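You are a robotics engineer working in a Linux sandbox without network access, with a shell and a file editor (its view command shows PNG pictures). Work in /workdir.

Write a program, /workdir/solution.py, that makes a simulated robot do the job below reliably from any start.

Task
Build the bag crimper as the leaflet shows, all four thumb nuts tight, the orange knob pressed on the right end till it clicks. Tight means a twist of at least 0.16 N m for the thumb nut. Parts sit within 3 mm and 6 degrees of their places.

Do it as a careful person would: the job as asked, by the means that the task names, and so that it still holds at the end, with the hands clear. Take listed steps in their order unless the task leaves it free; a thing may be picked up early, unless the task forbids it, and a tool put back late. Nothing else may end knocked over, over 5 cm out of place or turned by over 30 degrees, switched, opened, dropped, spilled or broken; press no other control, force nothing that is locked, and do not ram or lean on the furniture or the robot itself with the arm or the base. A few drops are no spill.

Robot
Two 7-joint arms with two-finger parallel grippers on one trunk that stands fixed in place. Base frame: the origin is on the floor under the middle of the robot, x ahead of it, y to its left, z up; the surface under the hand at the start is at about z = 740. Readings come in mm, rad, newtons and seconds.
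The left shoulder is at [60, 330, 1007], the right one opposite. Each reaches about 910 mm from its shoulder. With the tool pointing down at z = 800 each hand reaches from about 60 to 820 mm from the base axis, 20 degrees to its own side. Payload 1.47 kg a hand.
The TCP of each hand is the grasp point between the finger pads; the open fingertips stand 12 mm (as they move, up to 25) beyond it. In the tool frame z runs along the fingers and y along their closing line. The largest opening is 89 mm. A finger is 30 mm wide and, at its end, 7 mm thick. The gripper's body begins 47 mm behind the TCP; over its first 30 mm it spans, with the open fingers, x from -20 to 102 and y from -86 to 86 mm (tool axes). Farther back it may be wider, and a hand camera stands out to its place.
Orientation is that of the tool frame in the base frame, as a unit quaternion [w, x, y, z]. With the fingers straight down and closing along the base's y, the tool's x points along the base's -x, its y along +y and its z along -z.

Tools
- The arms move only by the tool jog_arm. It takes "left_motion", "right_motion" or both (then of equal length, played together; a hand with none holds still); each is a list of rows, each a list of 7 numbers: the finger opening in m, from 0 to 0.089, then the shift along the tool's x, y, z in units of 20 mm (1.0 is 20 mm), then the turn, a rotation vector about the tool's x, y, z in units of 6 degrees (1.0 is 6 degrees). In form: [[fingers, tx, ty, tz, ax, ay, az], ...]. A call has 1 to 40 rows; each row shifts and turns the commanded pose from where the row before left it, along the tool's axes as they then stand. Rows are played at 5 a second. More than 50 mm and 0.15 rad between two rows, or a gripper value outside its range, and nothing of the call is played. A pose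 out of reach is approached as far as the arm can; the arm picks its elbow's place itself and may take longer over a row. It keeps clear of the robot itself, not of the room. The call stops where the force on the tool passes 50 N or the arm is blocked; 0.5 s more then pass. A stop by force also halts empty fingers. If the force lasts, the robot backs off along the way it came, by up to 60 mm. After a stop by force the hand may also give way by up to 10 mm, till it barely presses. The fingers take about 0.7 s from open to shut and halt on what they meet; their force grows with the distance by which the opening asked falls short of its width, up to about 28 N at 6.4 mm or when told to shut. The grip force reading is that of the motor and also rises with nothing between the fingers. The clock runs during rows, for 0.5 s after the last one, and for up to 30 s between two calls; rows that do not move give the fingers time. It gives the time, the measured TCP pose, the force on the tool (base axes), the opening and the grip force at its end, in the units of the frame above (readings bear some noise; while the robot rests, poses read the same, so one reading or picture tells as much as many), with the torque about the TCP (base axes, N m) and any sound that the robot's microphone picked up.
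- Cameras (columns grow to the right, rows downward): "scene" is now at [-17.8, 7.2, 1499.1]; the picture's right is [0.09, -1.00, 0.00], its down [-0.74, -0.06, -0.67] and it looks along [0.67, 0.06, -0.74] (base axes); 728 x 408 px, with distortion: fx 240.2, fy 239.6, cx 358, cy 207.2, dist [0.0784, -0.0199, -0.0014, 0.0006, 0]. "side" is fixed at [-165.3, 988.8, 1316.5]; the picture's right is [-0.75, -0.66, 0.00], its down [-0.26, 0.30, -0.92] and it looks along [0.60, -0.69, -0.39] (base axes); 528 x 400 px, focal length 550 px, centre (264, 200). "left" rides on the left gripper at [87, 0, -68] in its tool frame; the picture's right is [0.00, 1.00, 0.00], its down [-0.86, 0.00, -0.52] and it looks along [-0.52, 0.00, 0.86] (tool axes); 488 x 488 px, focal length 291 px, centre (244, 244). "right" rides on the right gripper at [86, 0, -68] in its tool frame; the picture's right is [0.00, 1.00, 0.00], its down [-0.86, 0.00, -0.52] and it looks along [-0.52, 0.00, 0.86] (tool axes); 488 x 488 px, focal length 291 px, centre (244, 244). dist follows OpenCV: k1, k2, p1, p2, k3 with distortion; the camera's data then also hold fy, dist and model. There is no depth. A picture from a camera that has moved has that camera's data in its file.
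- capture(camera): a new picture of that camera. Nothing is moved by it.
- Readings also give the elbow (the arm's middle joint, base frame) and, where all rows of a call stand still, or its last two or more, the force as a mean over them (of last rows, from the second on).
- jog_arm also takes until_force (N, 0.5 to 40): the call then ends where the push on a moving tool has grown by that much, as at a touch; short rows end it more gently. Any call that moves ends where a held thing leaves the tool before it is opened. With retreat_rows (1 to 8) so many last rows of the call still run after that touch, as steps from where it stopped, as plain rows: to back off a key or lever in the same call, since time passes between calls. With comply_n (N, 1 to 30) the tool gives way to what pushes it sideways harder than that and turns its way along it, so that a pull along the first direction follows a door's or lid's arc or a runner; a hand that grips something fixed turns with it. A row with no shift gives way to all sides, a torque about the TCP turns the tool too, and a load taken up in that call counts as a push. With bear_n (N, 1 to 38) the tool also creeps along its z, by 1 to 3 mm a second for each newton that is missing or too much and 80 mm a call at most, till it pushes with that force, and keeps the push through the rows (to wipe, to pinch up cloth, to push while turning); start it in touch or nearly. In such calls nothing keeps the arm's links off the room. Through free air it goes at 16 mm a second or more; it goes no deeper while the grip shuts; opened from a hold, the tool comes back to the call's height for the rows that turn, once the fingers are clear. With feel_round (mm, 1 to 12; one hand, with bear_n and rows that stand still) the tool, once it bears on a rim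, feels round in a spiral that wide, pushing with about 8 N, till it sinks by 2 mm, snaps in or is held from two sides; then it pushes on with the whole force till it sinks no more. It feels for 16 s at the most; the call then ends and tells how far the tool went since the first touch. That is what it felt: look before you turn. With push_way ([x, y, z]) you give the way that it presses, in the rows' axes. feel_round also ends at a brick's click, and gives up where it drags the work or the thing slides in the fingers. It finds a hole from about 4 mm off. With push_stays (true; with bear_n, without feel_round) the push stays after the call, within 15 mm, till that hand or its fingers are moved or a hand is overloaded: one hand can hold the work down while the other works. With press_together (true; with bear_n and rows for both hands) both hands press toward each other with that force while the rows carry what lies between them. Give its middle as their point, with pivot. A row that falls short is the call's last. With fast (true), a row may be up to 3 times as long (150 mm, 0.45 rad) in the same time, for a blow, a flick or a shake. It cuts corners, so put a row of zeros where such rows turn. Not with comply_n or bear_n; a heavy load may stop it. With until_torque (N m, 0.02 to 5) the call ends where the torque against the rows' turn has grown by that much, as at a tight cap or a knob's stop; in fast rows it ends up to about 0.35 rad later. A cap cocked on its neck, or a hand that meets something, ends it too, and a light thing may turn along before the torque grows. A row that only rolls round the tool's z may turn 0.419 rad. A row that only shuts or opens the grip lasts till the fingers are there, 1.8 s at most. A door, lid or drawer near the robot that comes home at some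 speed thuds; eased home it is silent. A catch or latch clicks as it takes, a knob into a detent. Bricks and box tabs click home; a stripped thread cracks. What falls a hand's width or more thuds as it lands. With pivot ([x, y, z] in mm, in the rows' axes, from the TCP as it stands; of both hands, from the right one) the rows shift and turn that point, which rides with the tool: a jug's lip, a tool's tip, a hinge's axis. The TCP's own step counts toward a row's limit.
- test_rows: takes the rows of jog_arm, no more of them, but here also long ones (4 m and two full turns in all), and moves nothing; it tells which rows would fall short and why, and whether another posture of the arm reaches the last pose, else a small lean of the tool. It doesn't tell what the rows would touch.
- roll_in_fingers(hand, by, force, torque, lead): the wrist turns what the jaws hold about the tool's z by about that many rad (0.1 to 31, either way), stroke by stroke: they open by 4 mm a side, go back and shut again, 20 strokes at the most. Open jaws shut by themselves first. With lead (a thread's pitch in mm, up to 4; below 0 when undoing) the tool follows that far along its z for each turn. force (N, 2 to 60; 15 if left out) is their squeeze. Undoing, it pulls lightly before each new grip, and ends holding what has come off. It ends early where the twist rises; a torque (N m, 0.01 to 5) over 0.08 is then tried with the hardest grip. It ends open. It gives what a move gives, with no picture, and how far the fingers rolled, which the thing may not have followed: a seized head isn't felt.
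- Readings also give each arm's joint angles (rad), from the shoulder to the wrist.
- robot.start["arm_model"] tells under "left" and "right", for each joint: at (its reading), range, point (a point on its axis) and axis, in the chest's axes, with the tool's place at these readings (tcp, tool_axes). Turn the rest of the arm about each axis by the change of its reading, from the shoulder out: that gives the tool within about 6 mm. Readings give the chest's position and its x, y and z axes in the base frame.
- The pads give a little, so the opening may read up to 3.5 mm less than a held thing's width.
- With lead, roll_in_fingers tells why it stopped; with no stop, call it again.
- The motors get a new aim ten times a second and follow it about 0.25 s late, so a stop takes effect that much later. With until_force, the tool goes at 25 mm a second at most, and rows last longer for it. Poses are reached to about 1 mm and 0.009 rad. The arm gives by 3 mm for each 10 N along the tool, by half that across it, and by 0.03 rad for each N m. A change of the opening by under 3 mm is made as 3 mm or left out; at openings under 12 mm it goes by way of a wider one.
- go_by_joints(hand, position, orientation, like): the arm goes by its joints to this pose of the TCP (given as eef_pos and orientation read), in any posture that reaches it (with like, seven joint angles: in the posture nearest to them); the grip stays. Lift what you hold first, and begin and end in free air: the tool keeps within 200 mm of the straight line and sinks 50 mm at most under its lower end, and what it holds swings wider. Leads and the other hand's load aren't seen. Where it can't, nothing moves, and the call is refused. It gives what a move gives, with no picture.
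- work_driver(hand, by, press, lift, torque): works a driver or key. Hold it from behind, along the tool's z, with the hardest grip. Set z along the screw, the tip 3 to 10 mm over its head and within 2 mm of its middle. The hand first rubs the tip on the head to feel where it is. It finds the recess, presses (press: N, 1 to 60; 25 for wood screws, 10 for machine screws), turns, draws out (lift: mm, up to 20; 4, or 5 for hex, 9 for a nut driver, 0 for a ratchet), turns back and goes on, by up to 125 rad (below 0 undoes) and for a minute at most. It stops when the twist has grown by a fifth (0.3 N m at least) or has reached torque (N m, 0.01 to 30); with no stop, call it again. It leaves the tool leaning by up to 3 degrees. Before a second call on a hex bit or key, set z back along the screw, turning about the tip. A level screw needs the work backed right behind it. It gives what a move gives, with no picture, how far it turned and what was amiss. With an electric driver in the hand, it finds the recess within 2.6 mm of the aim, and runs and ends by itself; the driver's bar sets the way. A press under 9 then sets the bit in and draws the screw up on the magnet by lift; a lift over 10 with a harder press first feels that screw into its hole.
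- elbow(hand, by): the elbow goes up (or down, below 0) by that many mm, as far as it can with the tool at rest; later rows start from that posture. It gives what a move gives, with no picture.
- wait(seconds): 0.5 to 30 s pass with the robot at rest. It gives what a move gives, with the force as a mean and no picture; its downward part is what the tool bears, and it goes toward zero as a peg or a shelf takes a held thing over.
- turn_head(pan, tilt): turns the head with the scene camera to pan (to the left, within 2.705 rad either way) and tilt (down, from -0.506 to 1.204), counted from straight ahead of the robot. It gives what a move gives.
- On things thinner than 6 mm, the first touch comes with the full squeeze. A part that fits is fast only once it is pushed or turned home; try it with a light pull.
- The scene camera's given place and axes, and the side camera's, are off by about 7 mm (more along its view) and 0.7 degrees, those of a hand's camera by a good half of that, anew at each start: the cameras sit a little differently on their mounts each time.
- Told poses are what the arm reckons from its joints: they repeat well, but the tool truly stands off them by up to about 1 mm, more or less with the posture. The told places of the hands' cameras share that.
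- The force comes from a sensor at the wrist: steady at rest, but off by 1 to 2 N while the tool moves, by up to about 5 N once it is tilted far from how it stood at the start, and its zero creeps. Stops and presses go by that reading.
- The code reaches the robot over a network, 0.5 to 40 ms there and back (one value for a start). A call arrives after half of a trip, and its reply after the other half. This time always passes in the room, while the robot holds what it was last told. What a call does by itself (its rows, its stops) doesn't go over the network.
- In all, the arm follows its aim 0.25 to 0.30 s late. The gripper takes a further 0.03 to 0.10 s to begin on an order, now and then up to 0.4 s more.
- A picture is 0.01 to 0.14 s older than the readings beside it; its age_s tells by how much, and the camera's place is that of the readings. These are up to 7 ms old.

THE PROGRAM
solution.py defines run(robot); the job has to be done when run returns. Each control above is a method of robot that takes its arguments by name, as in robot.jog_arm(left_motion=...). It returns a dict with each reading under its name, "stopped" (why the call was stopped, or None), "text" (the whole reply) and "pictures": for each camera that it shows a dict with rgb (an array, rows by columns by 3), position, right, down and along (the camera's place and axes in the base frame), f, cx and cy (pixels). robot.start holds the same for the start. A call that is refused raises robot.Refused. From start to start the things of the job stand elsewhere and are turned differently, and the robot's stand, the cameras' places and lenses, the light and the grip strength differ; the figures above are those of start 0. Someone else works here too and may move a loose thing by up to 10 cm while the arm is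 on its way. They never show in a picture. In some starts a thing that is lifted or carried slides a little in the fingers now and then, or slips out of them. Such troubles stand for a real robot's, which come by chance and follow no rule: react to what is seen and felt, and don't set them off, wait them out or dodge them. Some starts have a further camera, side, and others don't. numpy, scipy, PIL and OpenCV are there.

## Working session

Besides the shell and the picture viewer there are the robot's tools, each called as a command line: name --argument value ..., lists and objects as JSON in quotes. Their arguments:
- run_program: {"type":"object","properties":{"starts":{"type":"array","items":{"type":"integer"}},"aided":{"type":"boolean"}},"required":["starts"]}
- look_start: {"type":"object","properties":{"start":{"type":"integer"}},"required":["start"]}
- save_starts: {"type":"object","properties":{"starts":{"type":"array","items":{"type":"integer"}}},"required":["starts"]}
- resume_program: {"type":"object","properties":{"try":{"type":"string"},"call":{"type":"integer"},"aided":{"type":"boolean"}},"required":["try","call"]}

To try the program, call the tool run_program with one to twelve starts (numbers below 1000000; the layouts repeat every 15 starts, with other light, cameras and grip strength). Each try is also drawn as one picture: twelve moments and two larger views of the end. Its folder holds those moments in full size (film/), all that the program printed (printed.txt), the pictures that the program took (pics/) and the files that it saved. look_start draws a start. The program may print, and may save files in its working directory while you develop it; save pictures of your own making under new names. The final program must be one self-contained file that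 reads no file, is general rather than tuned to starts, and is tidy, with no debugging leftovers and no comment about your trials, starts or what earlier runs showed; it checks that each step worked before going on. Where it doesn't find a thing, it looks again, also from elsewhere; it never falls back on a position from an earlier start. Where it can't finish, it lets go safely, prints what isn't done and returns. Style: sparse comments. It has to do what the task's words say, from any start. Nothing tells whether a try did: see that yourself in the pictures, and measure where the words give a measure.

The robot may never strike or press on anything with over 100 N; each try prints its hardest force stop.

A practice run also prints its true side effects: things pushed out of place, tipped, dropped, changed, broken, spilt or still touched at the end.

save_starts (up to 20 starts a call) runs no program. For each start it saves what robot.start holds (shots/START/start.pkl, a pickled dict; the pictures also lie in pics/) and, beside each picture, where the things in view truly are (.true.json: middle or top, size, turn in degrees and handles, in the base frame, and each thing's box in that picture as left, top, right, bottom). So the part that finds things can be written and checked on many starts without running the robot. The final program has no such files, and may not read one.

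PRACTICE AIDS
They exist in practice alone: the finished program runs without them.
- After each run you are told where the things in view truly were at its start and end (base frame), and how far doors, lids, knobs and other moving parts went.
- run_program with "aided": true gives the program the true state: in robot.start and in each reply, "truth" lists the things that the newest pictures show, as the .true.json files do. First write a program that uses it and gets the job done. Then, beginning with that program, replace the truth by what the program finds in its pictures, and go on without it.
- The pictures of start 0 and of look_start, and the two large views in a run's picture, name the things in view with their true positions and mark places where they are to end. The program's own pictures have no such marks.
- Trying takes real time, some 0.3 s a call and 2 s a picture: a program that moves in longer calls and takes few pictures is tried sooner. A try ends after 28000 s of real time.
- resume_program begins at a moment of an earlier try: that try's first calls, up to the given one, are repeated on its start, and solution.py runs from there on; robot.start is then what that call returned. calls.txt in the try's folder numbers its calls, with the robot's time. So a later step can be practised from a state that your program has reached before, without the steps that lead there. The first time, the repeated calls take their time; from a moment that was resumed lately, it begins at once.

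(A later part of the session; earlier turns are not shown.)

```bash
cd /workdir && wc -l src/*.py && cat src/s1_geom.py && cat build.py && ls dev runs | head -150
```

```text
  309 src/s1_geom.py
  318 src/s2_vision.py
  138 src/s3_arm.py
  144 src/s4_plan.py
  674 src/s5_job.py
 1583 total
"""Builds the bag crimper from its leaflet. Lengths are in mm, poses are 4x4 matrices in the base frame."""
import copy
import itertools
from collections import namedtuple

import cv2
import numpy as np
from scipy.spatial.transform import Rotation

inv, norm = np.linalg.inv, np.linalg.norm
TABLE, FAR = 740.0, 1000


class Trouble(Exception):
    """A step went wrong and may be tried again."""


class Refusal(Trouble):
    """The robot would not carry out a call."""


# ---------------------------------------------------------------- geometry

def frame(p=(0, 0, 0), R=None):
    T = np.eye(4)
    T[:3, 3] = p
    if R is not None:
        T[:3, :3] = R
    return T


def shift(x=0, y=0, z=0):
    return frame((x, y, z))


def turn(axis, degrees):
    return frame(R=cv2.Rodrigues(np.radians(degrees) * np.eye(3)['xyz'.index(axis)])[0])


def nudge(x):
    return frame(x[:3], cv2.Rodrigues(np.radians(np.asarray(x[3:], float)))[0])


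def apply(T, points):
    return np.asarray(points) @ T[:3, :3].T + T[:3, 3]


def rotation_between(A, B):
    return np.degrees(Rotation.from_matrix(B[:3, :3] @ A[:3, :3].T).as_rotvec())


def heading(T):
    return np.degrees(np.arctan2(T[1, 0], T[0, 0]))


def wrap(degrees, period=360):
    return (degrees + period / 2) % period - period / 2


def spread(half, step):
    n = max(1, round(2 * half / step))
    return ((np.arange(n) + 0.5) / n * 2 - 1) * half


class Solid:
    """A box, or a cylinder along `axis`; with `cut` it is a hole.

    `fillet` rounds a box's upright edges or a cylinder's rims."""

    def __init__(self, centre, size, axis=None, cut=False, fillet=0):
        self.centre, self.half = np.array(centre, float), np.array(size, float) / 2
        self.axis, self.cut, self.fillet = axis, cut, fillet
        self.corners = self.centre + self.half * np.array(list(itertools.product((-1, 1), repeat=3)))
        if axis is None:
            self.lines = self._box_edges()
        else:
            self.across = [(axis + 1) % 3, (axis + 2) % 3]
            self.radius = self.half[self.across[0]]
            self.lines = self._rims(0 if fillet else max(20, round(self.radius * 3)))
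            self.corners = self._rims(16)[0]
            if cut:
                self.lines = self._with_sides(np.arange(4) * np.pi / 2)

    def _box_edges(self):
        points, tangents = [], []
        for a in range(2 if self.fillet else 3):
            along = np.outer(spread(self.half[a] - self.fillet - 1, 2 + self.half[a] / 30), np.eye(3)[a])
            for corner in self.corners[self.corners[:, a] < self.centre[a]]:
                points.append(corner + self.half[a] * np.eye(3)[a] + along)
                tangents.append(np.tile(np.eye(3)[a], (len(along), 1)))
        return np.vstack(points), np.vstack(tangents)

    def _rims(self, n):
        t = np.linspace(0, 2 * np.pi, n, endpoint=False)
        ring, axes = np.c_[np.cos(t), np.sin(t)], np.eye(3)[self.across]
        end = self.half[self.axis] * np.eye(3)[self.axis]
        points = self.centre + self.radius * ring @ axes
        return np.vstack([points - end, points + end]), np.tile(ring[:, ::-1] * (-1, 1) @ axes, (2, 1))

    def _with_sides(self, angles):
        axis = np.eye(3)[self.axis]
        along = np.outer(spread(self.half[self.axis] - 1, 2 + min(self.half[self.axis] / 30, 1)), axis)
        sides = self.centre + self.radius * np.c_[np.cos(angles), np.sin(angles)] @ np.eye(3)[self.across]
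        return (np.vstack([self.lines[0], *(sides[:, None] + along)]),
                np.vstack([self.lines[1], np.tile(axis, (len(angles) * len(along), 1))]))

    def edges(self, eye):
        if self.axis is None or self.cut:
            return self.lines
        d = (eye - self.centre)[self.across]
        return self._with_sides(np.arctan2(d[1], d[0]) + np.array([-1, 1]) * np.arccos(min(1, self.radius / norm(d))))

    def distance(self, points):
        d = np.abs(points - self.centre)
        if self.axis is None:
            d = d - self.half
        else:
            d = np.c_[d[:, self.axis] - self.half[self.axis], norm(d[:, self.across], axis=1) - self.radius]
        return norm(np.maximum(d, 0), axis=1) + np.minimum(d.max(1), 0)

    def hides(self, points, eye, margin):
        start, way = points - self.centre, eye - points + 1e-7
        a, b = (-self.half - margin - start) / way, (self.half + margin - start) / way
        enter, leave = np.minimum(a, b).max(1), np.maximum(a, b).min(1)
        if self.axis is not None:
            start, way = start[:, self.across], way[:, self.across]
            a, b = (way * way).sum(1), (way * start).sum(1)
            root = np.sqrt(np.maximum(b * b - a * ((start * start).sum(1) - (self.radius + margin) ** 2), 0))
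            enter, leave = np.maximum(enter, (-b - root) / a), np.minimum(leave, (root - b) / a)
        return (enter < leave) & (leave > 0) & (enter < 1)

    def skin(self, step):
        grids = [np.linspace(-1, 1, int(np.ceil(2 * h / step)) + 1) for h in self.half]
        points = np.stack(np.meshgrid(*grids), -1).reshape(-1, 3)
        points = points[np.abs(points).max(1) == 1]
        if self.axis is not None:
            points[:, self.across] /= np.maximum(norm(points[:, self.across], axis=1), 1)[:, None]
        return self.centre + points * self.half


def box(x, y, z, at=(0, 0, 0), fillet=0):
    return Solid(at, (x, y, z), fillet=fillet)


def drum(diameter, length, at=(0, 0, 0), axis=2, cut=False, fillet=0):
    size = [diameter] * 3
    size[axis] = length
    return Solid(at, size, axis, cut, fillet)


def span(x0, x1, y0, y1, z0, z1):
    return box(x1 - x0, abs(y1 - y0), z1 - z0, ((x0 + x1) / 2, (y0 + y1) / 2, (z0 + z1) / 2))


class Shape:
    def __init__(self, solids):
        self.solids = solids
        self.body = [s for s in solids if not s.cut]
        self.corners = np.vstack([s.corners for s in self.body])
        self.reach = norm(self.corners, axis=1).max()

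    def distance(self, points):
        return np.min([s.distance(points) for s in self.body], 0)

    def hides(self, points, eye, margin):
        return np.any([s.hides(points, eye, margin) for s in self.body], 0)

    def outline(self, eye):
        """Points and tangents of the edges that an eye at this place sees."""
        points, tangents = [], []
        for solid in self.solids:
            P, T = solid.edges(eye)
            keep = np.abs(self.distance(P)) < 0.1 if solid.cut else np.ones(len(P), bool)
            for other in self.solids:
                if other is not solid and (other.cut or not solid.cut):
                    keep &= other.distance(P) > 0.1
            points.append(P[keep])
            tangents.append(T[keep])
        points, tangents = np.vstack(points), np.vstack(tangents)
        seen = ~self.hides(points, eye, -0.15)
        return points[seen], tangents[seen]


# ---------------------------------------------------------------- the kit

UPRIGHT, FLIPPED, ON_SIDE, ON_END = np.eye(4), turn('x', 180), turn('x', 90), turn('y', 90)
HALF_TURNS = [np.eye(4), turn('z', 180)]
ROW_Y, PLATE_TOP, STUD_TOP, PIN_TOP = 22, 18, 140, 30
STUDS = [(x, ROW_Y + y) for x in (-85, 85) for y in (28, -28)]


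class Kind(Shape):
    """A sort of part: its shape, the ways it can lie on the table, and the turns that leave it unchanged."""

    def __init__(self, name, colour, count, solids, rests=(UPRIGHT,), alike=HALF_TURNS, spin=None):
        super().__init__(solids)
        self.name, self.colour, self.count, self.alike, self.spin = name, colour, count, alike, spin
        self.rests = [shift(z=-min(0, apply(R, self.corners)[:, 2].min())) @ R for R in rests]
        self.lies = list(self.rests)
        self.skin = np.vstack([s.skin(6) for s in self.body])
        self.half = self.body[0].half

    def headings(self, rest, step):
        """The turns about the vertical that give different poses of a part lying this way."""
        if self.spin is not None and abs(rest[2, self.spin]) > 0.9:
            return [0]
        halved = any(np.allclose(turn('z', 180) @ rest, rest @ A, atol=0.01) for A in self.alike)
        return np.arange(0, 180 if halved else 360, step)


class Thing:
    def __init__(self, kind, pose, width=None):
        self.kind, self.pose, self.width = kind, pose, width

    @property
    def at(self):
        return self.pose[:3, 3]

    def distance(self, points):
        return self.kind.distance(apply(inv(self.pose), points))

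    def hides(self, points, eye, margin):
        back = inv(self.pose)
        return self.kind.hides(apply(back, points), apply(back, eye), margin)


def bearing(height, grooves):
    return ([box(76, 18, height)] + [drum(9.2, height, (x, 0, 0), cut=True) for x in (-28, 28)]
            + [drum(11, 18, (0, 0, side * height / 2), axis=1, cut=True) for side in grooves])


def roller(long_end):
    return [drum(29.5, 145, axis=0, fillet=2), drum(26, 147.6, axis=0), drum(9, long_end + 98, ((long_end - 98) / 2, 0, 0), axis=0)]


ANY_REST = (UPRIGHT, ON_SIDE, ON_END, FLIPPED)
ANY_WAY = HALF_TURNS + [FLIPPED, turn('y', 180)]
BASE = Kind('base', 'teal', 1, [box(219.5, 149.5, 15.3, (0, 0, 10.35), fillet=10)]
            + [drum(7.8, STUD_TOP - 18.5, (x, y, STUD_TOP / 2 + 8.75)) for x, y in STUDS]
            + [drum(6, PIN_TOP - 18, (x, -22, PIN_TOP / 2 + 9)) for x in (-45, 45)], alike=[UPRIGHT])
LOWER = Kind('lower bearing', 'black', 2, bearing(30, [1]), ANY_REST)
DOUBLE = Kind('double bearing', 'gold', 2, bearing(30, [1, -1]), (UPRIGHT, ON_SIDE, ON_END), ANY_WAY)
COVER = Kind('bearing cover', 'blue', 2, bearing(18, [-1]), ANY_REST)
DRIVE = Kind('long axle roller', 'steel', 1, roller(122), alike=[UPRIGHT], spin=0)
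PINK = Kind('pink roller', 'pink', 1, roller(98), spin=0)
FEED = Kind('feed block', 'wood', 1, [box(140, 40, 44, fillet=4)]
            + [drum(7.2, 14, (x, 0, -15), cut=True) for x in (-45, 45)], (UPRIGHT, ON_END, ON_SIDE, FLIPPED))
SLEEVE = Kind('spring sleeve', 'red', 4, [drum(17.7, 19.5), drum(9.8, 19.5, cut=True)], (UPRIGHT, ON_SIDE),
              [UPRIGHT, FLIPPED], spin=2)
BRIDGE = Kind('bridge', 'teal', 1, [box(170, 28, 14)] + [box(24, 80, 14, (x, 0, 0), fillet=9) for x in (-85, 85)]
              + [drum(9.2, 14, (x, y - ROW_Y, 0), cut=True) for x, y in STUDS], alike=ANY_WAY)
NUT = Kind('thumb nut', 'steel', 4, [drum(27, 11), drum(13.2, 5, (0, 0, -8)), drum(9, 16, (0, 0, -2.5), cut=True)],
           (UPRIGHT, ON_SIDE, FLIPPED), [UPRIGHT], spin=2)
KNOB = Kind('knob', 'orange', 1, [drum(40.4, 23.5), drum(9, 14, (0, 0, -4.75), cut=True)], (UPRIGHT, ON_SIDE, FLIPPED),
            [UPRIGHT], spin=2)
ROLLERS = [PINK, DRIVE]
for kind in ROLLERS:
    kind.lies.insert(0, shift(z=24))
LONG_END = Shape([drum(9, 20, (112, 0, 0), axis=0)])
KINDS = [BRIDGE, PINK, DRIVE, FEED, KNOB, DOUBLE, COVER, LOWER, SLEEVE, NUT]


class Assembly(Kind):
    """The base as it looks with the parts in these slots on it."""

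    def __init__(self, slots):
        super().__init__('base', 'teal', 1, BASE.solids, alike=[UPRIGHT])
        self.parts = [Thing(BASE, UPRIGHT)] + [Thing(slot.kind, slot.pose) for slot in slots]
        self.skin = BASE.body[0].skin(6)
        for part in self.parts[1:]:
            self.skin = self.skin[part.distance(self.skin) > 12]

    def outline(self, eye):
        points, tangents = [], []
        for part in self.parts:
            P, T = part.kind.outline(apply(inv(part.pose), eye))
            points.append(apply(part.pose, P))
            tangents.append(T @ part.pose[:3, :3].T)
        points, tangents = np.vstack(points), np.vstack(tangents)
        seen = ~np.any([part.hides(points, eye, -0.15) for part in self.parts], 0)
        return points[seen], tangents[seen]


# ---------------------------------------------------------------- the hand

OPEN = 89
DOWN = turn('y', 180)
MOUNT = shift(86.4, 0, -68.2) @ turn('y', -31.09) @ turn('z', 90)
PALM = [span(-27, 27, -50, 50, -77, -47), span(-32, 32, -50, 50, -110, -77), span(-38, 38, -48, 48, -150, -110),
        span(-42, 42, -42, 42, -260, -150), span(-58, -30, -17, 17, -120, -79)]
CAMERA = [span(74, 108, -15, 15, -100, -64), span(35, 80, -6, 6, -125, -88)]
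HANDS = {}


def fingertip(opening):
    return np.sqrt(55 ** 2 - (opening / 2 - 9) ** 2) - 30


def hand_shape(opening):
    """What hides things from the hand's camera, and the points of the whole hand for clearance checks."""
    opening = round(opening)
    if opening not in HANDS:
        y, z = opening / 2, fingertip(opening)
        fingers = [span(-x, x, side * y0, side * y1, z - z0, z - z1) for side in (-1, 1) for x, y0, y1, z0, z1 in (
            (15.5, y, y + 7, 10, 0), (15.5, y, y + 12.5, 40, 10), (15.5, y, y + 20, 52, 40),
            (15.5, y, y + 32, 66, 46), (9, y + 10, min(y + 53, 87), 85, 58))]
        skin = [s.skin(6) for s in fingers] + [s.skin(9) for s in PALM[:1] + CAMERA] + [s.skin(14) for s in PALM[1:]]
        HANDS[opening] = Shape(fingers + PALM[:1]), np.vstack(skin)
    return HANDS[opening]
import glob, sys, re
def source(dev=True, resume=None, extra=None):
    s = ''.join(open(f).read() for f in sorted(glob.glob('/workdir/src/s*.py')))
    if not dev:
        return ''.join(l for l in s.splitlines(True) if not l.rstrip().endswith('#DEV'))
    if extra: s += open(extra).read()
    return s + f'\nRESUME = {resume!r}\n' + open('/workdir/dev/hook.py').read()
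if __name__ == '__main__':
    a = sys.argv[1:]
    extra = next((x for x in a if x.endswith('.py')), None); a = [x for x in a if x != extra]
    s = source(False) if a == ['final'] else source(True, ('/workdir/runs/' + a[0], int(a[1])) if a else None, extra)
    compile(s, 'solution.py', 'exec'); open('/workdir/solution.py', 'w').write(s); print(len(s.splitlines()), 'lines')
dev:
ba.py
ba0.pkl
ba1.pkl
ba2.pkl
ba2.py
ba3.py
col.py
ed.py
env.py
fing.py
fing2.py
hook.py
kin.py
lib0.py
logs.py
mkdata.py
mont.py
rec.py
replay.py
t1.py
t10.py
t11.py
t12.py
t13.py
t14.py
t15.py
t16.py
t17.py
t18.py
t19.py
t2.py
t20.py
t21.py
t3.py
t4.py
t5.py
t6.py
t7.py
t8.py
t9.py
tb.py
tc.py
tv.py
tv1.py
tv2.py
vis0.py
x1.py
x2.py
x3.py
x4.py
x5.py
x6.py
x7.py

runs:
002_start0
003_start0
004_start0
005_start9
006_start14
006_start7
007_start14
008_start14
009_start14
009_start9
010_start9
011_start0
011_start13
011_start3
011_start9
012_start0
012_start1
012_start13
012_start2
012_start3
012_start5
013_start0
013_start1
013_start14
013_start2
013_start3
013_start5
014_start0
014_start1
014_start11
014_start12
014_start14
014_start2
014_start3
014_start5
014_start7
015_start1
016_start1
```

```bash
cd /workdir && cat src/s3_arm.py && cat src/s4_plan.py
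```

```text
# ---------------------------------------------------------------- an arm

ROLL = 2.75


class Arm:
    """`pose` is where the tool was measured, `aim` where it was sent, `load` the held part in the tool's frame."""

    def __init__(self, robot, name):
        self.robot, self.name, self.side = robot, name, 1 if name == 'left' else -1
        model = robot.start['arm_model'][name]
        chest = frame(robot.start['chest position'], np.transpose(robot.start['chest axes']))
        self.zero, self.limits = np.array(model['at']), np.transpose(model['range']) + [[0.12], [-0.12]]
        self.limits[0, 3] = 0.45
        self.points, self.axes = apply(chest, model['point']), np.array(model['axis']) @ chest[:3, :3].T
        self.tcp = chest @ frame(model['tcp'], Rotation.from_matrix(np.transpose(model['tool_axes'])).as_matrix())
        self.shoulder = self.points[1]
        self.mount, self.bias, self.load, self.asked, self.busy = MOUNT, np.zeros(3), None, OPEN, False
        self.read(robot.start, True)

    def forward(self, q):
        T, points, axes = np.eye(4), [], []
        for point, axis, angle in zip(self.points, self.axes, q - self.zero):
            points.append(T[:3, :3] @ point + T[:3, 3])
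            axes.append(T[:3, :3] @ axis)
            R = cv2.Rodrigues(axis * angle)[0]
            T = T @ frame(point - R @ point, R)
        return T @ self.tcp, np.array(points), np.array(axes)

    def solve(self, pose):
        """Joint angles for a pose of the tool with the elbow up, or None."""
        if norm(apply(pose, (0, 0, -217)) - self.shoulder) > 735:
            return None
        d, (low, high) = pose[:3, 3] - self.shoulder, self.limits
        for wrist in (0, 1.2, -1.2):
            q = np.array([-self.side * np.arctan2(d[1], d[0]), 0.2, 0, 1.3, wrist, 1.1, 0])
            tool, _, axes = self.forward(q)
            M = tool[:3, :3].T @ pose[:3, :3]
            q[6] = np.arctan2(M[1, 0] - M[0, 1], M[0, 0] + M[1, 1]) * np.sign(axes[6] @ tool[:3, 2])
            for i in range(45):
                tool, points, axes = self.forward(q)
                error = np.r_[(pose - tool)[:3, 3] / 250, np.radians(rotation_between(tool, pose))]
                if i > 20 and norm(error) < 0.002:
                    return q
                J = np.c_[np.cross(axes, tool[:3, 3] - points) / 250, axes].T
                ease = 0.5 * (np.clip(q, low + 0.3, high - 0.3) - q) - 0.15 * q * (0, 0, 1, 0, 0.3, 0, 0)
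                ease *= i < 20
                step = ease + J.T @ np.linalg.solve(J @ J.T + 1e-3 * np.eye(6), error - J @ ease)
                q = np.clip(q + step / max(1, np.abs(step).max() / 0.35), low, high)
            if norm(error) > 0.3:
                break
        return None

    def links(self, q):
        joints = self.forward(q)[1]
        return np.vstack([np.linspace(joints[3], joints[5], 8), joints[6]])

    def read(self, reply, settle):
        def reading(what):
            return np.array(reply[f'{self.name}_{what}'], float)
        self.pose = frame(reading('eef_pos') + self.bias, Rotation.from_quat(np.roll(reading('orientation'), -1)).as_matrix())
        self.q, self.opening = reading('joint angles'), float(reading('opening'))
        self.force, self.torque, self.text = reading('contact_force'), reading('torque'), reply['text']
        if settle:
            self.aim = self.pose

    def call(self, tool, **arguments):
        try:
            reply = getattr(self.robot, tool)(**arguments)
        except self.robot.Refused as why:
            raise Refusal(f'{tool} was refused: {why}') from None
        self.read(reply, True)
        stopped = reply['stopped']
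        if self.load and ('left the tool' in (stopped or '') or self.opening < self.load.width - 6):
            name, self.load = self.load.kind.name, None
            print('   SLIP', tool, self.pose[:3, 3].round(), self.opening, stopped)  #DEV
            raise Trouble(f'the {name} slipped out')
        return stopped

    def play(self, rows, **options):
        return self.call('jog_arm', **{f'{self.name}_motion': np.array(rows, float).tolist()}, **options)

    def still(self, n):
        return [[self.asked / 1000, 0, 0, 0, 0, 0, 0]] * n

    def rows(self, start, target, step):
        way, spin = (target - start)[:3, 3], start[:3, :3].T @ rotation_between(start, target)
        n = int(max(norm(way) / step, norm(spin) / 6)) + 1
        return [[self.asked / 1000, *(way @ (start @ nudge([0, 0, 0, *spin * i / n]))[:3, :3] / n / 20), *spin / n / 6]
                for i in range(n)]

    def move(self, target, step=25, opening=None, via=None, **options):
        """Moves straight to a pose by so many mm a row, after going slowly to `via`. Tells why it stopped short."""
        self.asked = self.asked if opening is None else opening
        rows = [] if via is None else self.rows(self.aim, via, min(step, 8))
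        rows += self.rows(self.aim if via is None else via, target, step)
        for i in range(0, len(rows), 40):
            stopped = self.play(rows[i:i + 40], **options)
            if stopped:
                print('   stop', stopped[:70], self.force, (target - self.pose)[:3, 3].round(1))  #DEV
                return stopped
        self.aim = target
        return None

    def adjusted(self, target):
        """The aim that makes up for the amount by which the tool stands off its present one."""
        return target @ inv(self.pose) @ self.aim

    def grip(self, opening):
        aim, self.asked = self.aim, opening
        if not self.play(self.still(1)):
            self.aim = aim

    def roll_left(self):
        """How far the wrist can still roll clockwise, as seen along the fingers."""
        return ROLL - self.q[6] * np.sign(self.forward(self.q)[2][6] @ self.pose[:3, 2])

    def rolls(self, angle, step, lead=0):
        n = int(abs(angle) / step) + 1
        return [[self.asked / 1000, 0, 0, lead * angle / (2 * np.pi) / n / 20, 0, 0, np.degrees(angle) / n / 6]] * n

    def swing(self, pose, q):
        x, y, z, w = Rotation.from_matrix(pose[:3, :3]).as_quat().tolist()
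        stopped = self.call('go_by_joints', hand=self.name, position=(pose[:3, 3] - self.bias).tolist(),
                            orientation=[w, x, y, z], like=q.tolist())
        if stopped:
            raise Trouble(f'the {self.name} arm was stopped: {stopped}')
        self.aim = pose

    def look(self):
        view = View(self.robot.capture(camera=self.name)['pictures'][self.name], max(self.opening, 10), self.mount)
        self.bias = self.bias + 0.3 * (view.tool - self.pose)[:3, 3]
        self.pose = view.tool
        if self.load:
            view.hiders.append(Thing(self.load.kind, view.tool @ self.load.pose))
        return view


# ---------------------------------------------------------------- places and grips

class Slot:
    """A part's place on the base. It slides in by `depth` and may be let go up to `drop` short of it."""

    def __init__(self, kind, x, y, z, turned=UPRIGHT, depth=None, drop=0, tilt=0, lean=0):
        self.kind, self.pose, self.tilt = kind, shift(x, y, z) @ turned, tilt
        self.depth = STUD_TOP - z + kind.rests[0][2, 3] if depth is None else depth
        foot = self.pose @ shift(z=2 - kind.half[2])
        self.drops = range(6 if lean else 0, drop + 1, 2)
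        self.held = foot @ turn('x', lean) @ inv(foot) @ self.pose

    def holds(self, pose):
        """Whether a part with this pose on the base is home."""
        axes = [0, 1, 2] if self.kind.spin is None else [self.kind.spin]
        aligned = any(((self.pose @ A)[:3, axes] * pose[:3, axes]).sum(0).min() > 0.996 for A in self.kind.alike)
        return aligned and (np.abs((pose - self.pose)[:3, 3]) < (2, 2, 3)).all()

    def __str__(self):
        return f'{self.kind.name} at {self.pose[0, 3]:.0f}, {self.pose[1, 3]:.0f}'


def bearings(kind, z, drop):
    return [Slot(kind, x, ROW_Y, z, turn('z', 90), drop=drop) for x in (-85, 85)]


SLOTS = [*bearings(LOWER, 33, 50), Slot(DRIVE, 0, ROW_Y, 47, depth=15, tilt=16),
         *bearings(DOUBLE, 63, 20), Slot(PINK, 0, ROW_Y, 77, depth=15, tilt=16),
         *bearings(COVER, 87, 16), Slot(FEED, 0, -22, 40, depth=12, drop=8, tilt=9, lean=9),
         *[Slot(SLEEVE, x, y, 106, drop=8) for x, y in STUDS], Slot(BRIDGE, 0, ROW_Y, 123, drop=4),
         *[Slot(NUT, x, y, 140.5) for x, y in STUDS], Slot(KNOB, 119.75, ROW_Y, 47, ON_END, depth=14, tilt=61)]
HANDOVER = np.array([340, 0, TABLE])
RACK = Shape([span(-62, 62, -55, 55, 0, 7)] + [span(x - 9, x + 9, -55, 55, 0, 21) for x in (-53, 53)])
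CRUISE = TABLE + STUD_TOP + 45
PAD = 10
PITCH, TIGHT = 1.25, 0.22


def pointing(yaw, tilt=0):
    """The tool turned down with its camera towards `yaw`; `tilt` leans the fingers that way too."""
    return turn('z', yaw + 180) @ turn('y', tilt) @ DOWN


def viewpoint(x, y, z, yaw, tilt):
    return shift(x, y, z) @ pointing(yaw, tilt) @ frame(-MOUNT[:3, 3])


def slant(tool):
    return np.degrees(np.arccos(np.clip(-tool[2, 2], -1, 1)))


def pinch(point, yaw, tilt, width, floor):
    """The tool's pose with the pads on a point, as near their middle as the floor allows."""
    corner = np.array([-15.5 * np.sign(tilt), 0, fingertip(width)])
    inward = np.array([0, 0, fingertip(width) - PAD]) - corner
    R = pointing(yaw, tilt)
    share = min(1, (point[2] - floor - 3) / (R[2, :3] @ inward))
    return frame(point) @ R @ frame(-corner - share * inward)


def grips(thing):
    """Ways to take a part as it lies: cost, pose of the tool and width between the pads."""
    kind, pose = thing.kind, thing.pose
    floor = apply(pose, kind.corners)[:, 2].min()
    level = [i for i in range(3) if abs(pose[2, i]) < 0.6]
    for solid in kind.body if kind is BRIDGE else kind.body[:1]:
        standing = solid.axis is not None and solid.axis not in level
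        if standing:
            sides = [(yaw, solid.centre, 2 * solid.radius) for yaw in range(0, 360, 15)]
        else:
            sides = [(np.degrees(np.arctan2(pose[1, along], pose[0, along])) + flip,
                      solid.centre + offset * np.eye(3)[along], 2 * solid.half[across])
                     for along, across in itertools.permutations(level, 2) if solid.half[across] < 40
                     for offset in (0, -10, 10, -20, 20, -32, 32) if abs(offset) <= max(0, solid.half[along] - 8)
                     for flip in (0, 180)]
        for yaw, centre, width in sides:
            point = apply(pose, centre)
            if solid.axis is None or standing:
                point[2] = max(point[2], apply(pose, solid.corners)[:, 2].max() - PAD)
            for tilt in (0, 15, -15, 30, -30, 45, -45, 60):
                cost = abs(tilt) / 15 + norm(centre) / 6 + 3 * (width > 60)
                yield cost, pinch(point, yaw, tilt, width, floor), width


def symmetries(kind):
    spins = [np.eye(4)] if kind.spin is None else [turn('xyz'[kind.spin], a) for a in range(0, 360, 15)]
    return [A @ S for A in kind.alike for S in spins]


def landings(load):
    """The rests that a held part can be let go in, best first: rank, drop and the tool's pose over the floor."""
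    for rank, rest in enumerate(load.kind.rests):
        tool = min((rest @ A @ inv(load.pose) for A in symmetries(load.kind)), key=slant)
        drop = max(0, 2 - apply(tool, hand_shape(load.width)[1])[:, 2].min())
        if slant(tool) < 68 and abs(tool[2, 1]) < 0.17 and drop < 11:
            yield rank, drop, shift(z=drop) @ tool


def raised(tool, opening, load=None):
    """The pose above this one from which the arm may swing over everything."""
    points = hand_shape(opening)[1] if load is None else np.vstack([hand_shape(opening)[1], apply(load.pose, load.kind.corners)])
    return shift(z=max(0, CRUISE - apply(tool, points)[:, 2].min())) @ tool


def awkwardness(arm, tool):
    d = tool[:3, 3] - arm.shoulder
    return abs(wrap(heading(tool) - np.degrees(np.arctan2(d[1], d[0])))) / 120 + norm(d[:2]) / 300


def turned(points, angles):
    c, s = np.cos(angles), np.sin(angles)
    return np.stack([c * points[..., 0] - s * points[..., 1], s * points[..., 0] + c * points[..., 1]], -1)


def drag(states, studs, ways):
    """The course (x, y, angle) that the base takes when a stud is pulled along a straight way."""
    course, step = [], ways / 8
    for _ in range(8):
        arm = turned(studs, states[:, 2])
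        spin = (arm[:, 0] * step[:, 1] - arm[:, 1] * step[:, 0]) / (100 ** 2 + (arm ** 2).sum(1))
        states = states + np.c_[step - spin[:, None] * arm[:, ::-1] * (-1, 1), spin]
        course.append(states)
    return np.stack(course, 1)


def off_bench(states, arms, slack=0):
    """How far the base is from where both hands reach its studs from above and the axle points sideways."""
    studs = states[:, None, :2] + turned(np.array(STUDS), states[:, 2:])
    far = np.max([norm(studs - arm.shoulder[:2], axis=2).max(1) for arm in arms], 0) - 660
    askew = np.abs(wrap(np.degrees(states[:, 2]) - 90, 180)) - 18
    return np.maximum(np.c_[far, 2 * askew, 430 - states[:, 0]] - slack, 0).sum(1)


def footprint(thing):
    points = apply(thing.pose, np.vstack([s.skin(14) for s in thing.kind.body]))
    return np.unique(np.round(points[points[:, 2] < TABLE + STUD_TOP, :2] / 6) * 6, axis=0)


def swept(course, points):
    """The distances of points on the table from the plate along a course of the base."""
    local = turned(points[None] - course[:, None, :2], -course[:, None, 2])
    return norm(np.maximum(np.abs(local) - BASE.half[:2], 0), axis=2)
```

```bash
cd /workdir && sed -n 1,345p src/s5_job.py
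```

```text
# ---------------------------------------------------------------- the job

class Job:
    def __init__(self, robot):
        self.arms = [Arm(robot, 'left'), Arm(robot, 'right')]
        self.loose, self.fixed, self.placed, self.base = [], [], {}, None
        self.course = np.zeros((0, 3))
        self.top = self.spots = self.slot = None
        self.tumbled, self.stuck, self.base_lost = set(), set(), False

    # ---- keeping clear

    def things(self, without=None):
        return [t for t in (self.base, *self.fixed, *self.placed.values(), *self.loose) if t not in (None, without)]

    def room(self, points, enough, without=None):
        """Whether all these points are at least so far from everything on the table."""
        for thing in self.things(without):
            near = points[norm(points - thing.at, axis=1) < thing.kind.reach + enough]
            if len(near) and thing.distance(near).min() < enough:
                return False
        return True

    def hand_fits(self, tool, opening, gap, without=None):
        points = apply(tool, hand_shape(opening)[1])
        return points[:, 2].min() > TABLE + 2 and self.room(points, gap, without)

    def reaches(self, arm, tool, opening, load=None):
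        """Whether the arm can take this pose and rise from it, with its links clear."""
        postures = (arm.solve(pose) for pose in (tool, raised(tool, opening, load)))
        return all(q is not None and self.room(arm.links(q), 60) for q in postures)

    def home(self, arm):
        return frame(arm.shoulder + (270, arm.side * 130, 10)) @ pointing(0)

    def swing_is_clear(self, arm, start, end):
        points = hand_shape(max(arm.opening, 10))[1][::5]
        if arm.load:
            points = np.vstack([points, apply(arm.load.pose, arm.load.kind.skin[::3])])
        return all(self.room(apply(arm.forward(q)[0], points), 10) and self.room(arm.links(q), 55)
                   for q in np.linspace(start, end, 14)[1:-1])

    def park(self, arm):
        if not arm.busy and norm((arm.aim - self.home(arm))[:3, 3]) > 20:
            self.travel(arm, self.home(arm), alone=False)

    def travel(self, arm, tool, alone=True):
        if alone:
            self.park(self.other(arm))
        q = arm.solve(tool)
        if q is None:
            raise Trouble('a pose is out of reach')
        middle = frame(arm.shoulder + (400, -arm.side * 150, 30)) @ pointing(0)
        if not self.swing_is_clear(arm, arm.q, q):
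            print('   via middle')  #DEV
            arm.swing(middle, arm.solve(middle))
        try:
            arm.swing(tool, q)
        except Refusal:
            print('   swing refused')  #DEV
            arm.swing(middle, arm.solve(middle))
            arm.swing(tool, q)

    def other(self, arm):
        return self.arms[arm is self.arms[0]]

    def rise(self, arm):
        clear = shift(z=24) @ arm.aim
        top = raised(arm.aim, max(arm.opening, 10), arm.load)
        if top[2, 3] > clear[2, 3]:
            arm.move(top, via=clear)
        elif top[2, 3] > arm.aim[2, 3] + 3:
            arm.move(top, 8)

    # ---- finding things

    def sweep(self, arm, shifted=0):
        """Pictures of this arm's half of the table."""
        outer, inner = (370, 90) if arm.side > 0 else (-490, -200)
        if arm.asked != OPEN and not arm.load:
            arm.grip(OPEN)
        for x, y, tilt in ((400, outer, 28), (400, inner, 28), (640, inner, 40), (640, outer, 40)):
            self.travel(arm, viewpoint(x, y + shifted, 1110, shifted / 4, tilt))
            yield arm.look()

    def survey(self, shifted=0):
        return [view for arm in self.arms for view in self.sweep(arm, shifted)]

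    def get_to_know(self):
        views = []
        for arm in self.arms:
            own = list(self.sweep(arm))
            arm.mount = calibrate(own)
            print('mount', (inv(MOUNT) @ arm.mount)[:3, 3].round(1), rotation_between(np.eye(4), inv(MOUNT) @ arm.mount).round(2))  #DEV
            for view in own:
                view.place(view.tool @ arm.mount)
            views += own
        self.map_table(views)
        self.find_base(views)
        self.find_leaflet()
        self.discover(views, ROLLERS)
        rollers = [self.candidates(kind)[0] for kind in ROLLERS]
        middle = (rollers[0].at + rollers[1].at) / 2
        self.fixed.append(Thing(RACK, frame((*middle[:2], TABLE)) @ turn('z', heading(rollers[0].pose))))
        self.notice(views)

    def map_table(self, views):
        near, left, right = (table_edge(views, np.array([x, -100, TABLE]), way)
                             for x, way in ((400, (-1, 0, 0)), (560, (0, 1, 0)), (560, (0, -1, 0))))
        print('table', near, left, right)  #DEV
        grid = np.meshgrid(np.linspace(near[0], FAR, 40), np.linspace(right[1], left[1], 61), TABLE)
        grid = np.stack(grid, -1)[:, :, 0]
        self.top, inner = grid.reshape(-1, 3), grid[4:-4, 4:-4].reshape(-1, 3)
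        reach = np.min([norm((inner - arm.shoulder)[:, :2], axis=1) for arm in self.arms], 0)
        self.spots = inner[(reach < 650) & (reach > 300) & (inner[:, 0] > 300)]

    def find_base(self, views=None):
        kind = Assembly(self.placed)
        for shifted in (0, 80, -80):
            views = views or self.survey(shifted)
            found = [t for view in views for t in detect(kind, [view], self.fixed, kind.rests, self.top, 1)]
            if found:
                self.set_base(best_of(fit(kind, t.pose, views, ON_TABLE, (6, 4, 3)) for t in found).pose)
                self.base_lost = False
                return
            views = None
        raise Trouble('the base was not found')

    def set_base(self, pose):
        self.base = self.base or Thing(BASE, pose)
        self.base.pose = pose
        for slot, thing in self.placed.items():
            thing.pose = pose @ slot.pose

    def find_leaflet(self):
        arm = self.arms[1]
        for yaw in (0, 25, -25):
            views = []
            for dy, z in ((0, 1080), (50, 1130)):
                self.travel(arm, viewpoint(540, self.base.at[1] + dy, z, yaw, 62))
                views.append(arm.look())
            leaflet = find_leaflet(*views)
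            if leaflet:
                self.fixed.append(leaflet)
                return

    def missing(self, kind):
        return kind.count - sum(t.kind is kind for t in self.things() + [arm.load for arm in self.arms if arm.load])

    def discover(self, views, kinds):
        for kind in kinds:
            if self.missing(kind) > 0:
                rests = kind.lies if kind in self.tumbled else kind.lies[:1]
                known = [t for t in self.things() if t.kind is not RACK or kind not in ROLLERS]
                self.loose += detect(kind, views, known, rests, self.top, self.missing(kind))
            if self.missing(kind) > 0 and kind in self.tumbled:
                self.discover_on_base(views, kind)

    def discover_on_base(self, views, kind):
        if self.slot and self.slot.kind is kind:
            match = best_of(self.along_slot(self.slot, view) for view in views)
            if match.share > LIKELY:
                self.loose.append(Thing(kind, match.pose))
                return
        plate = apply(self.base.pose, BASE.body[0].corners * 1.3)
        others = self.things(self.base)
        self.loose += detect(kind, views, others, kind.rests, plate, self.missing(kind), TABLE + PLATE_TOP)

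    def along_slot(self, slot, view):
        """The best match for a part that is in its slot or has stuck on the way there."""
        others, best = self.things(self.placed.get(slot)), NO_MATCH
        for height in np.arange(0, slot.depth + 4, 4):
            match = judge(slot.kind, self.base.pose @ shift(z=height) @ slot.pose, view, others, (1, 1, 3, 1, 1, 1))
            best = best_of([best, match])
            if height == 0 and match.share > SURE:
                break
        return best

    def notice(self, views, wanted=None):
        """Brings the list of loose parts up to date with new pictures. The wanted part must show in them."""
        for thing in list(self.loose):
            kind, others = thing.kind, self.things(thing)
            skin = apply(thing.pose, kind.skin)
            showing = [view for view in views if thing is wanted or view.sees(skin, others).mean() > 0.7]
            match = best_of((refit if thing is wanted else judge)(kind, thing.pose, view, others) for view in showing)
            if thing is wanted and kind in self.tumbled:
                floor = skin[:, 2].min() if skin[:, 2].min() > TABLE + 12 else TABLE
                rival = locate(kind, views[0], views[0].project(thing.at), kind.rests, others, floor)
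                if rival.weight > match.weight + 8 and norm(rival.pose[:3, 3] - thing.at) < 20:
                    match = rival
            if match.share > LIKELY - 0.05:
                thing.pose = long_end_ahead(match.pose, showing) if kind is DRIVE else match.pose
            elif thing is wanted or any(view.coloured(kind, thing.pose, others, 'table').mean() > 0.7 for view in showing):
                print('   lost', kind.name, thing.at.round(), round(match.share, 2))  #DEV
                self.loose.remove(thing)
        self.discover(views, KINDS)
        for view in views: SHOW(self, view)  #DEV

    def search(self, kind, found):
        """Looks over the whole table, from other places each time, till found() holds."""
        for shifted in (0, 80, -80):
            if not found():
                self.notice(self.survey(shifted))
                if not found():
                    self.tumbled.add(kind)

    def candidates(self, kind):
        def lying():
            return [t for t in self.loose if t.kind is kind]
        self.search(kind, lying)
        if not lying():
            raise Trouble(f'no {kind.name} was found')
        return lying()

    # ---- taking and setting down

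    def takes(self, things):
        """The ways to take any of these parts, best first."""
        return sorted((Take(self, arm, thing, *grip) for thing in things for grip in grips(thing) for arm in self.arms),
                      key=lambda take: take.cost)

    def take(self, take):
        """Picks a part up after a close look. Tells whether it was still there."""
        arm, thing = take.arm, take.thing
        self.travel(arm, raised(take.tool, take.width))
        self.notice([arm.look()], thing)
        if thing not in self.loose:
            return False
        tool = thing.pose @ inv(take.load.pose)
        if norm(rotation_between(tool, take.tool)) > 20:
            return False
        opening = self.opening_for(tool, take.width)
        if opening is None:
            return False
        print(' take', arm.name, thing.kind.name, thing.at.round(), 'slant', round(slant(tool)), 'open', opening, 'load', take.load.at.round(1))  #DEV
        arm.move(shift(z=35) @ tool, opening=opening)
        if arm.move(tool, 5, until_force=8) and arm.pose[2, 3] > tool[2, 3] + 4:
            raise Trouble(f'the fingers met something at the {thing.kind.name}')
        arm.grip(0)
        if not take.width - 4 < arm.opening < take.width + 3:
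            raise Trouble(f'the {thing.kind.name} is not between the pads')
        self.loose.remove(thing)
        arm.load = take.load
        self.rise(arm)
        return True

    def opening_for(self, tool, width):
        for margin, gap in ((12, 4), (7, 4), (4.5, 2.5)):
            opening = min(OPEN, width + 2 * margin)
            if self.hand_fits(tool, opening, gap):
                return opening
        return None

    def check_load(self, arm):
        """Measures how the part sits in the fingers."""
        view, load = arm.look(), arm.load
        hider = view.hiders.pop()
        axes, view.finger_margin = view.tool @ frame(load.at), 0.4
        pose, share, _ = fit(load.kind, view.tool @ load.pose, [view], AS_TAKEN, (8, 5, 3, 2, 1.5), axes=axes)
        first = share  #DEV
        for dx, dz, pitch in itertools.product((0, -5, 5), (0, 5, 10), (0, -14, 14)):
            if share > SURE - 0.05:
                break
            guess = axes @ shift(dx, 0, dz) @ turn('y', pitch) @ inv(axes) @ view.tool @ load.pose
            slid = fit(load.kind, guess, [view], SLID, (9, 5, 3, 2, 1.5), axes=axes)
            if slid[1] > share + 0.1 and slid[2] > 25:
                pose, share, _ = slid
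        if share > 0.55:
            change = inv(axes) @ pose @ inv(load.pose) @ frame(load.at)  #DEV
            print('   load', round(first, 2), round(share, 2), 'change', change[:3, 3].round(1), rotation_between(np.eye(4), change).round(1), 'open', arm.opening)  #DEV
            load.pose = inv(view.tool) @ pose
        else: print('   load not fitted', round(share, 2))  #DEV
        hider.pose, view.finger_margin = view.tool @ load.pose, 2.5
        view.hiders.append(hider)
        SHOW(self, view)  #DEV
        return view

    def set_downs(self, arm, load, origin, without=None):
        """Poses of the tool that set a held part down on a free spot near `origin`, upright if it can be."""
        kind = load.kind
        origin = HANDOVER if kind is KNOB and not len(self.course) else origin
        spots = self.spots[np.argsort(norm(self.spots - origin, axis=1) + norm(self.spots - self.base.at, axis=1) / 2)]
        spots = (s for s in spots if swept(self.course, s[None, :2]).min(initial=999) > kind.reach + 30
                 and self.room(s[None] + (0, 0, 5), kind.reach + 22, without)
                 and self.base.distance(s[None] + (0, 0, 5))[0] > kind.reach + 50)
        spots = list(itertools.islice(spots, 0, 150, 3))
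        for rank, _, tool in landings(load):
            for spot in spots:
                poses = [frame(spot) @ turn('z', yaw) @ tool for yaw in range(0, 360, 45)]
                for pose in sorted(poses, key=lambda pose: awkwardness(arm, pose))[:4]:
                    if (self.hand_fits(shift(z=2) @ pose, min(OPEN, load.width + 10), 4, without)
                            and self.reaches(arm, pose, load.width, load)):
                        yield rank, pose

    def set_down(self, arm):
        self.check_load(arm)
        load = arm.load
        _, tool = next(self.set_downs(arm, load, arm.pose[:3, 3]), (None, None))
        if tool is None:
            raise Trouble(f'there is no place to set the {load.kind.name} down')
        print(' set down', load.kind.name, (tool @ load.pose)[:3, 3].round(), (tool @ load.pose)[2, :3].round(), 'slant', round(slant(tool)))  #DEV
        self.travel(arm, raised(tool, load.width, load))
        arm.move(shift(z=12) @ tool)
        arm.move(shift(z=-2) @ tool, 2, until_force=3)
        thing = Thing(load.kind, tool @ load.pose)
        thing.pose[2, 3] -= apply(thing.pose, load.kind.corners)[:, 2].min() - TABLE
        self.loose.append(thing)
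        self.let_go(arm, 10)

    def let_go(self, arm, slack):
        opening, arm.load = min(OPEN, arm.opening + slack), None
        arm.grip(opening)
        self.rise(arm)

    def shift_aside(self, things):
        """Moves one of these parts to a free spot near the robot, turning it towards upright."""
        takes = [(rank, take.cost + drop / 2, take) for take in self.takes(things)
                 for rank, drop, _ in itertools.islice(landings(take.load), 1)]
        for rank, _, take in sorted(takes, key=lambda t: t[:2]):
            if take.possible() and next(self.set_downs(take.arm, take.load, take.thing.at, take.thing), [None])[0] == rank:
                if self.take(take):
                    self.set_down(take.arm)
                return
        self.stuck.update(things)
        raise Trouble(f'the {things[0].kind.name} cannot be reached')

    # ---- bringing the base within reach

    def base_state(self):
        return np.array([[*self.base.at[:2], np.radians(heading(self.base.pose))]])

    def plan_pulls(self):
        """Two pulls that bring the base nearest to the bench: the first of them, and the parts in its way."""
        random, n = np.random.default_rng(0), 20000
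        studs = np.array(STUDS, float)[random.integers(4, size=(2, n))]
        ways = turned(np.stack([random.uniform(15, 170, (2, n)), np.zeros((2, n))], -1), random.uniform(0, 7, (2, n)))
        ways[1, ::3] = 0
        first = drag(self.base_state().repeat(n, 0), studs[0], ways[0])
        courses = np.concatenate([first, drag(first[:, -1], studs[1], ways[1])], 1)
        cost = (5 * off_bench(courses[:, -1], self.arms) + 0.2 * norm(ways, axis=2).sum(0) + 20 * ways[1].any(1)
                + 0.2 * off_bench(first[:, -1], self.arms))
        things = [t for t in self.things(self.base) if t not in self.placed.values()]
        outlines = [footprint(t) for t in things]
```

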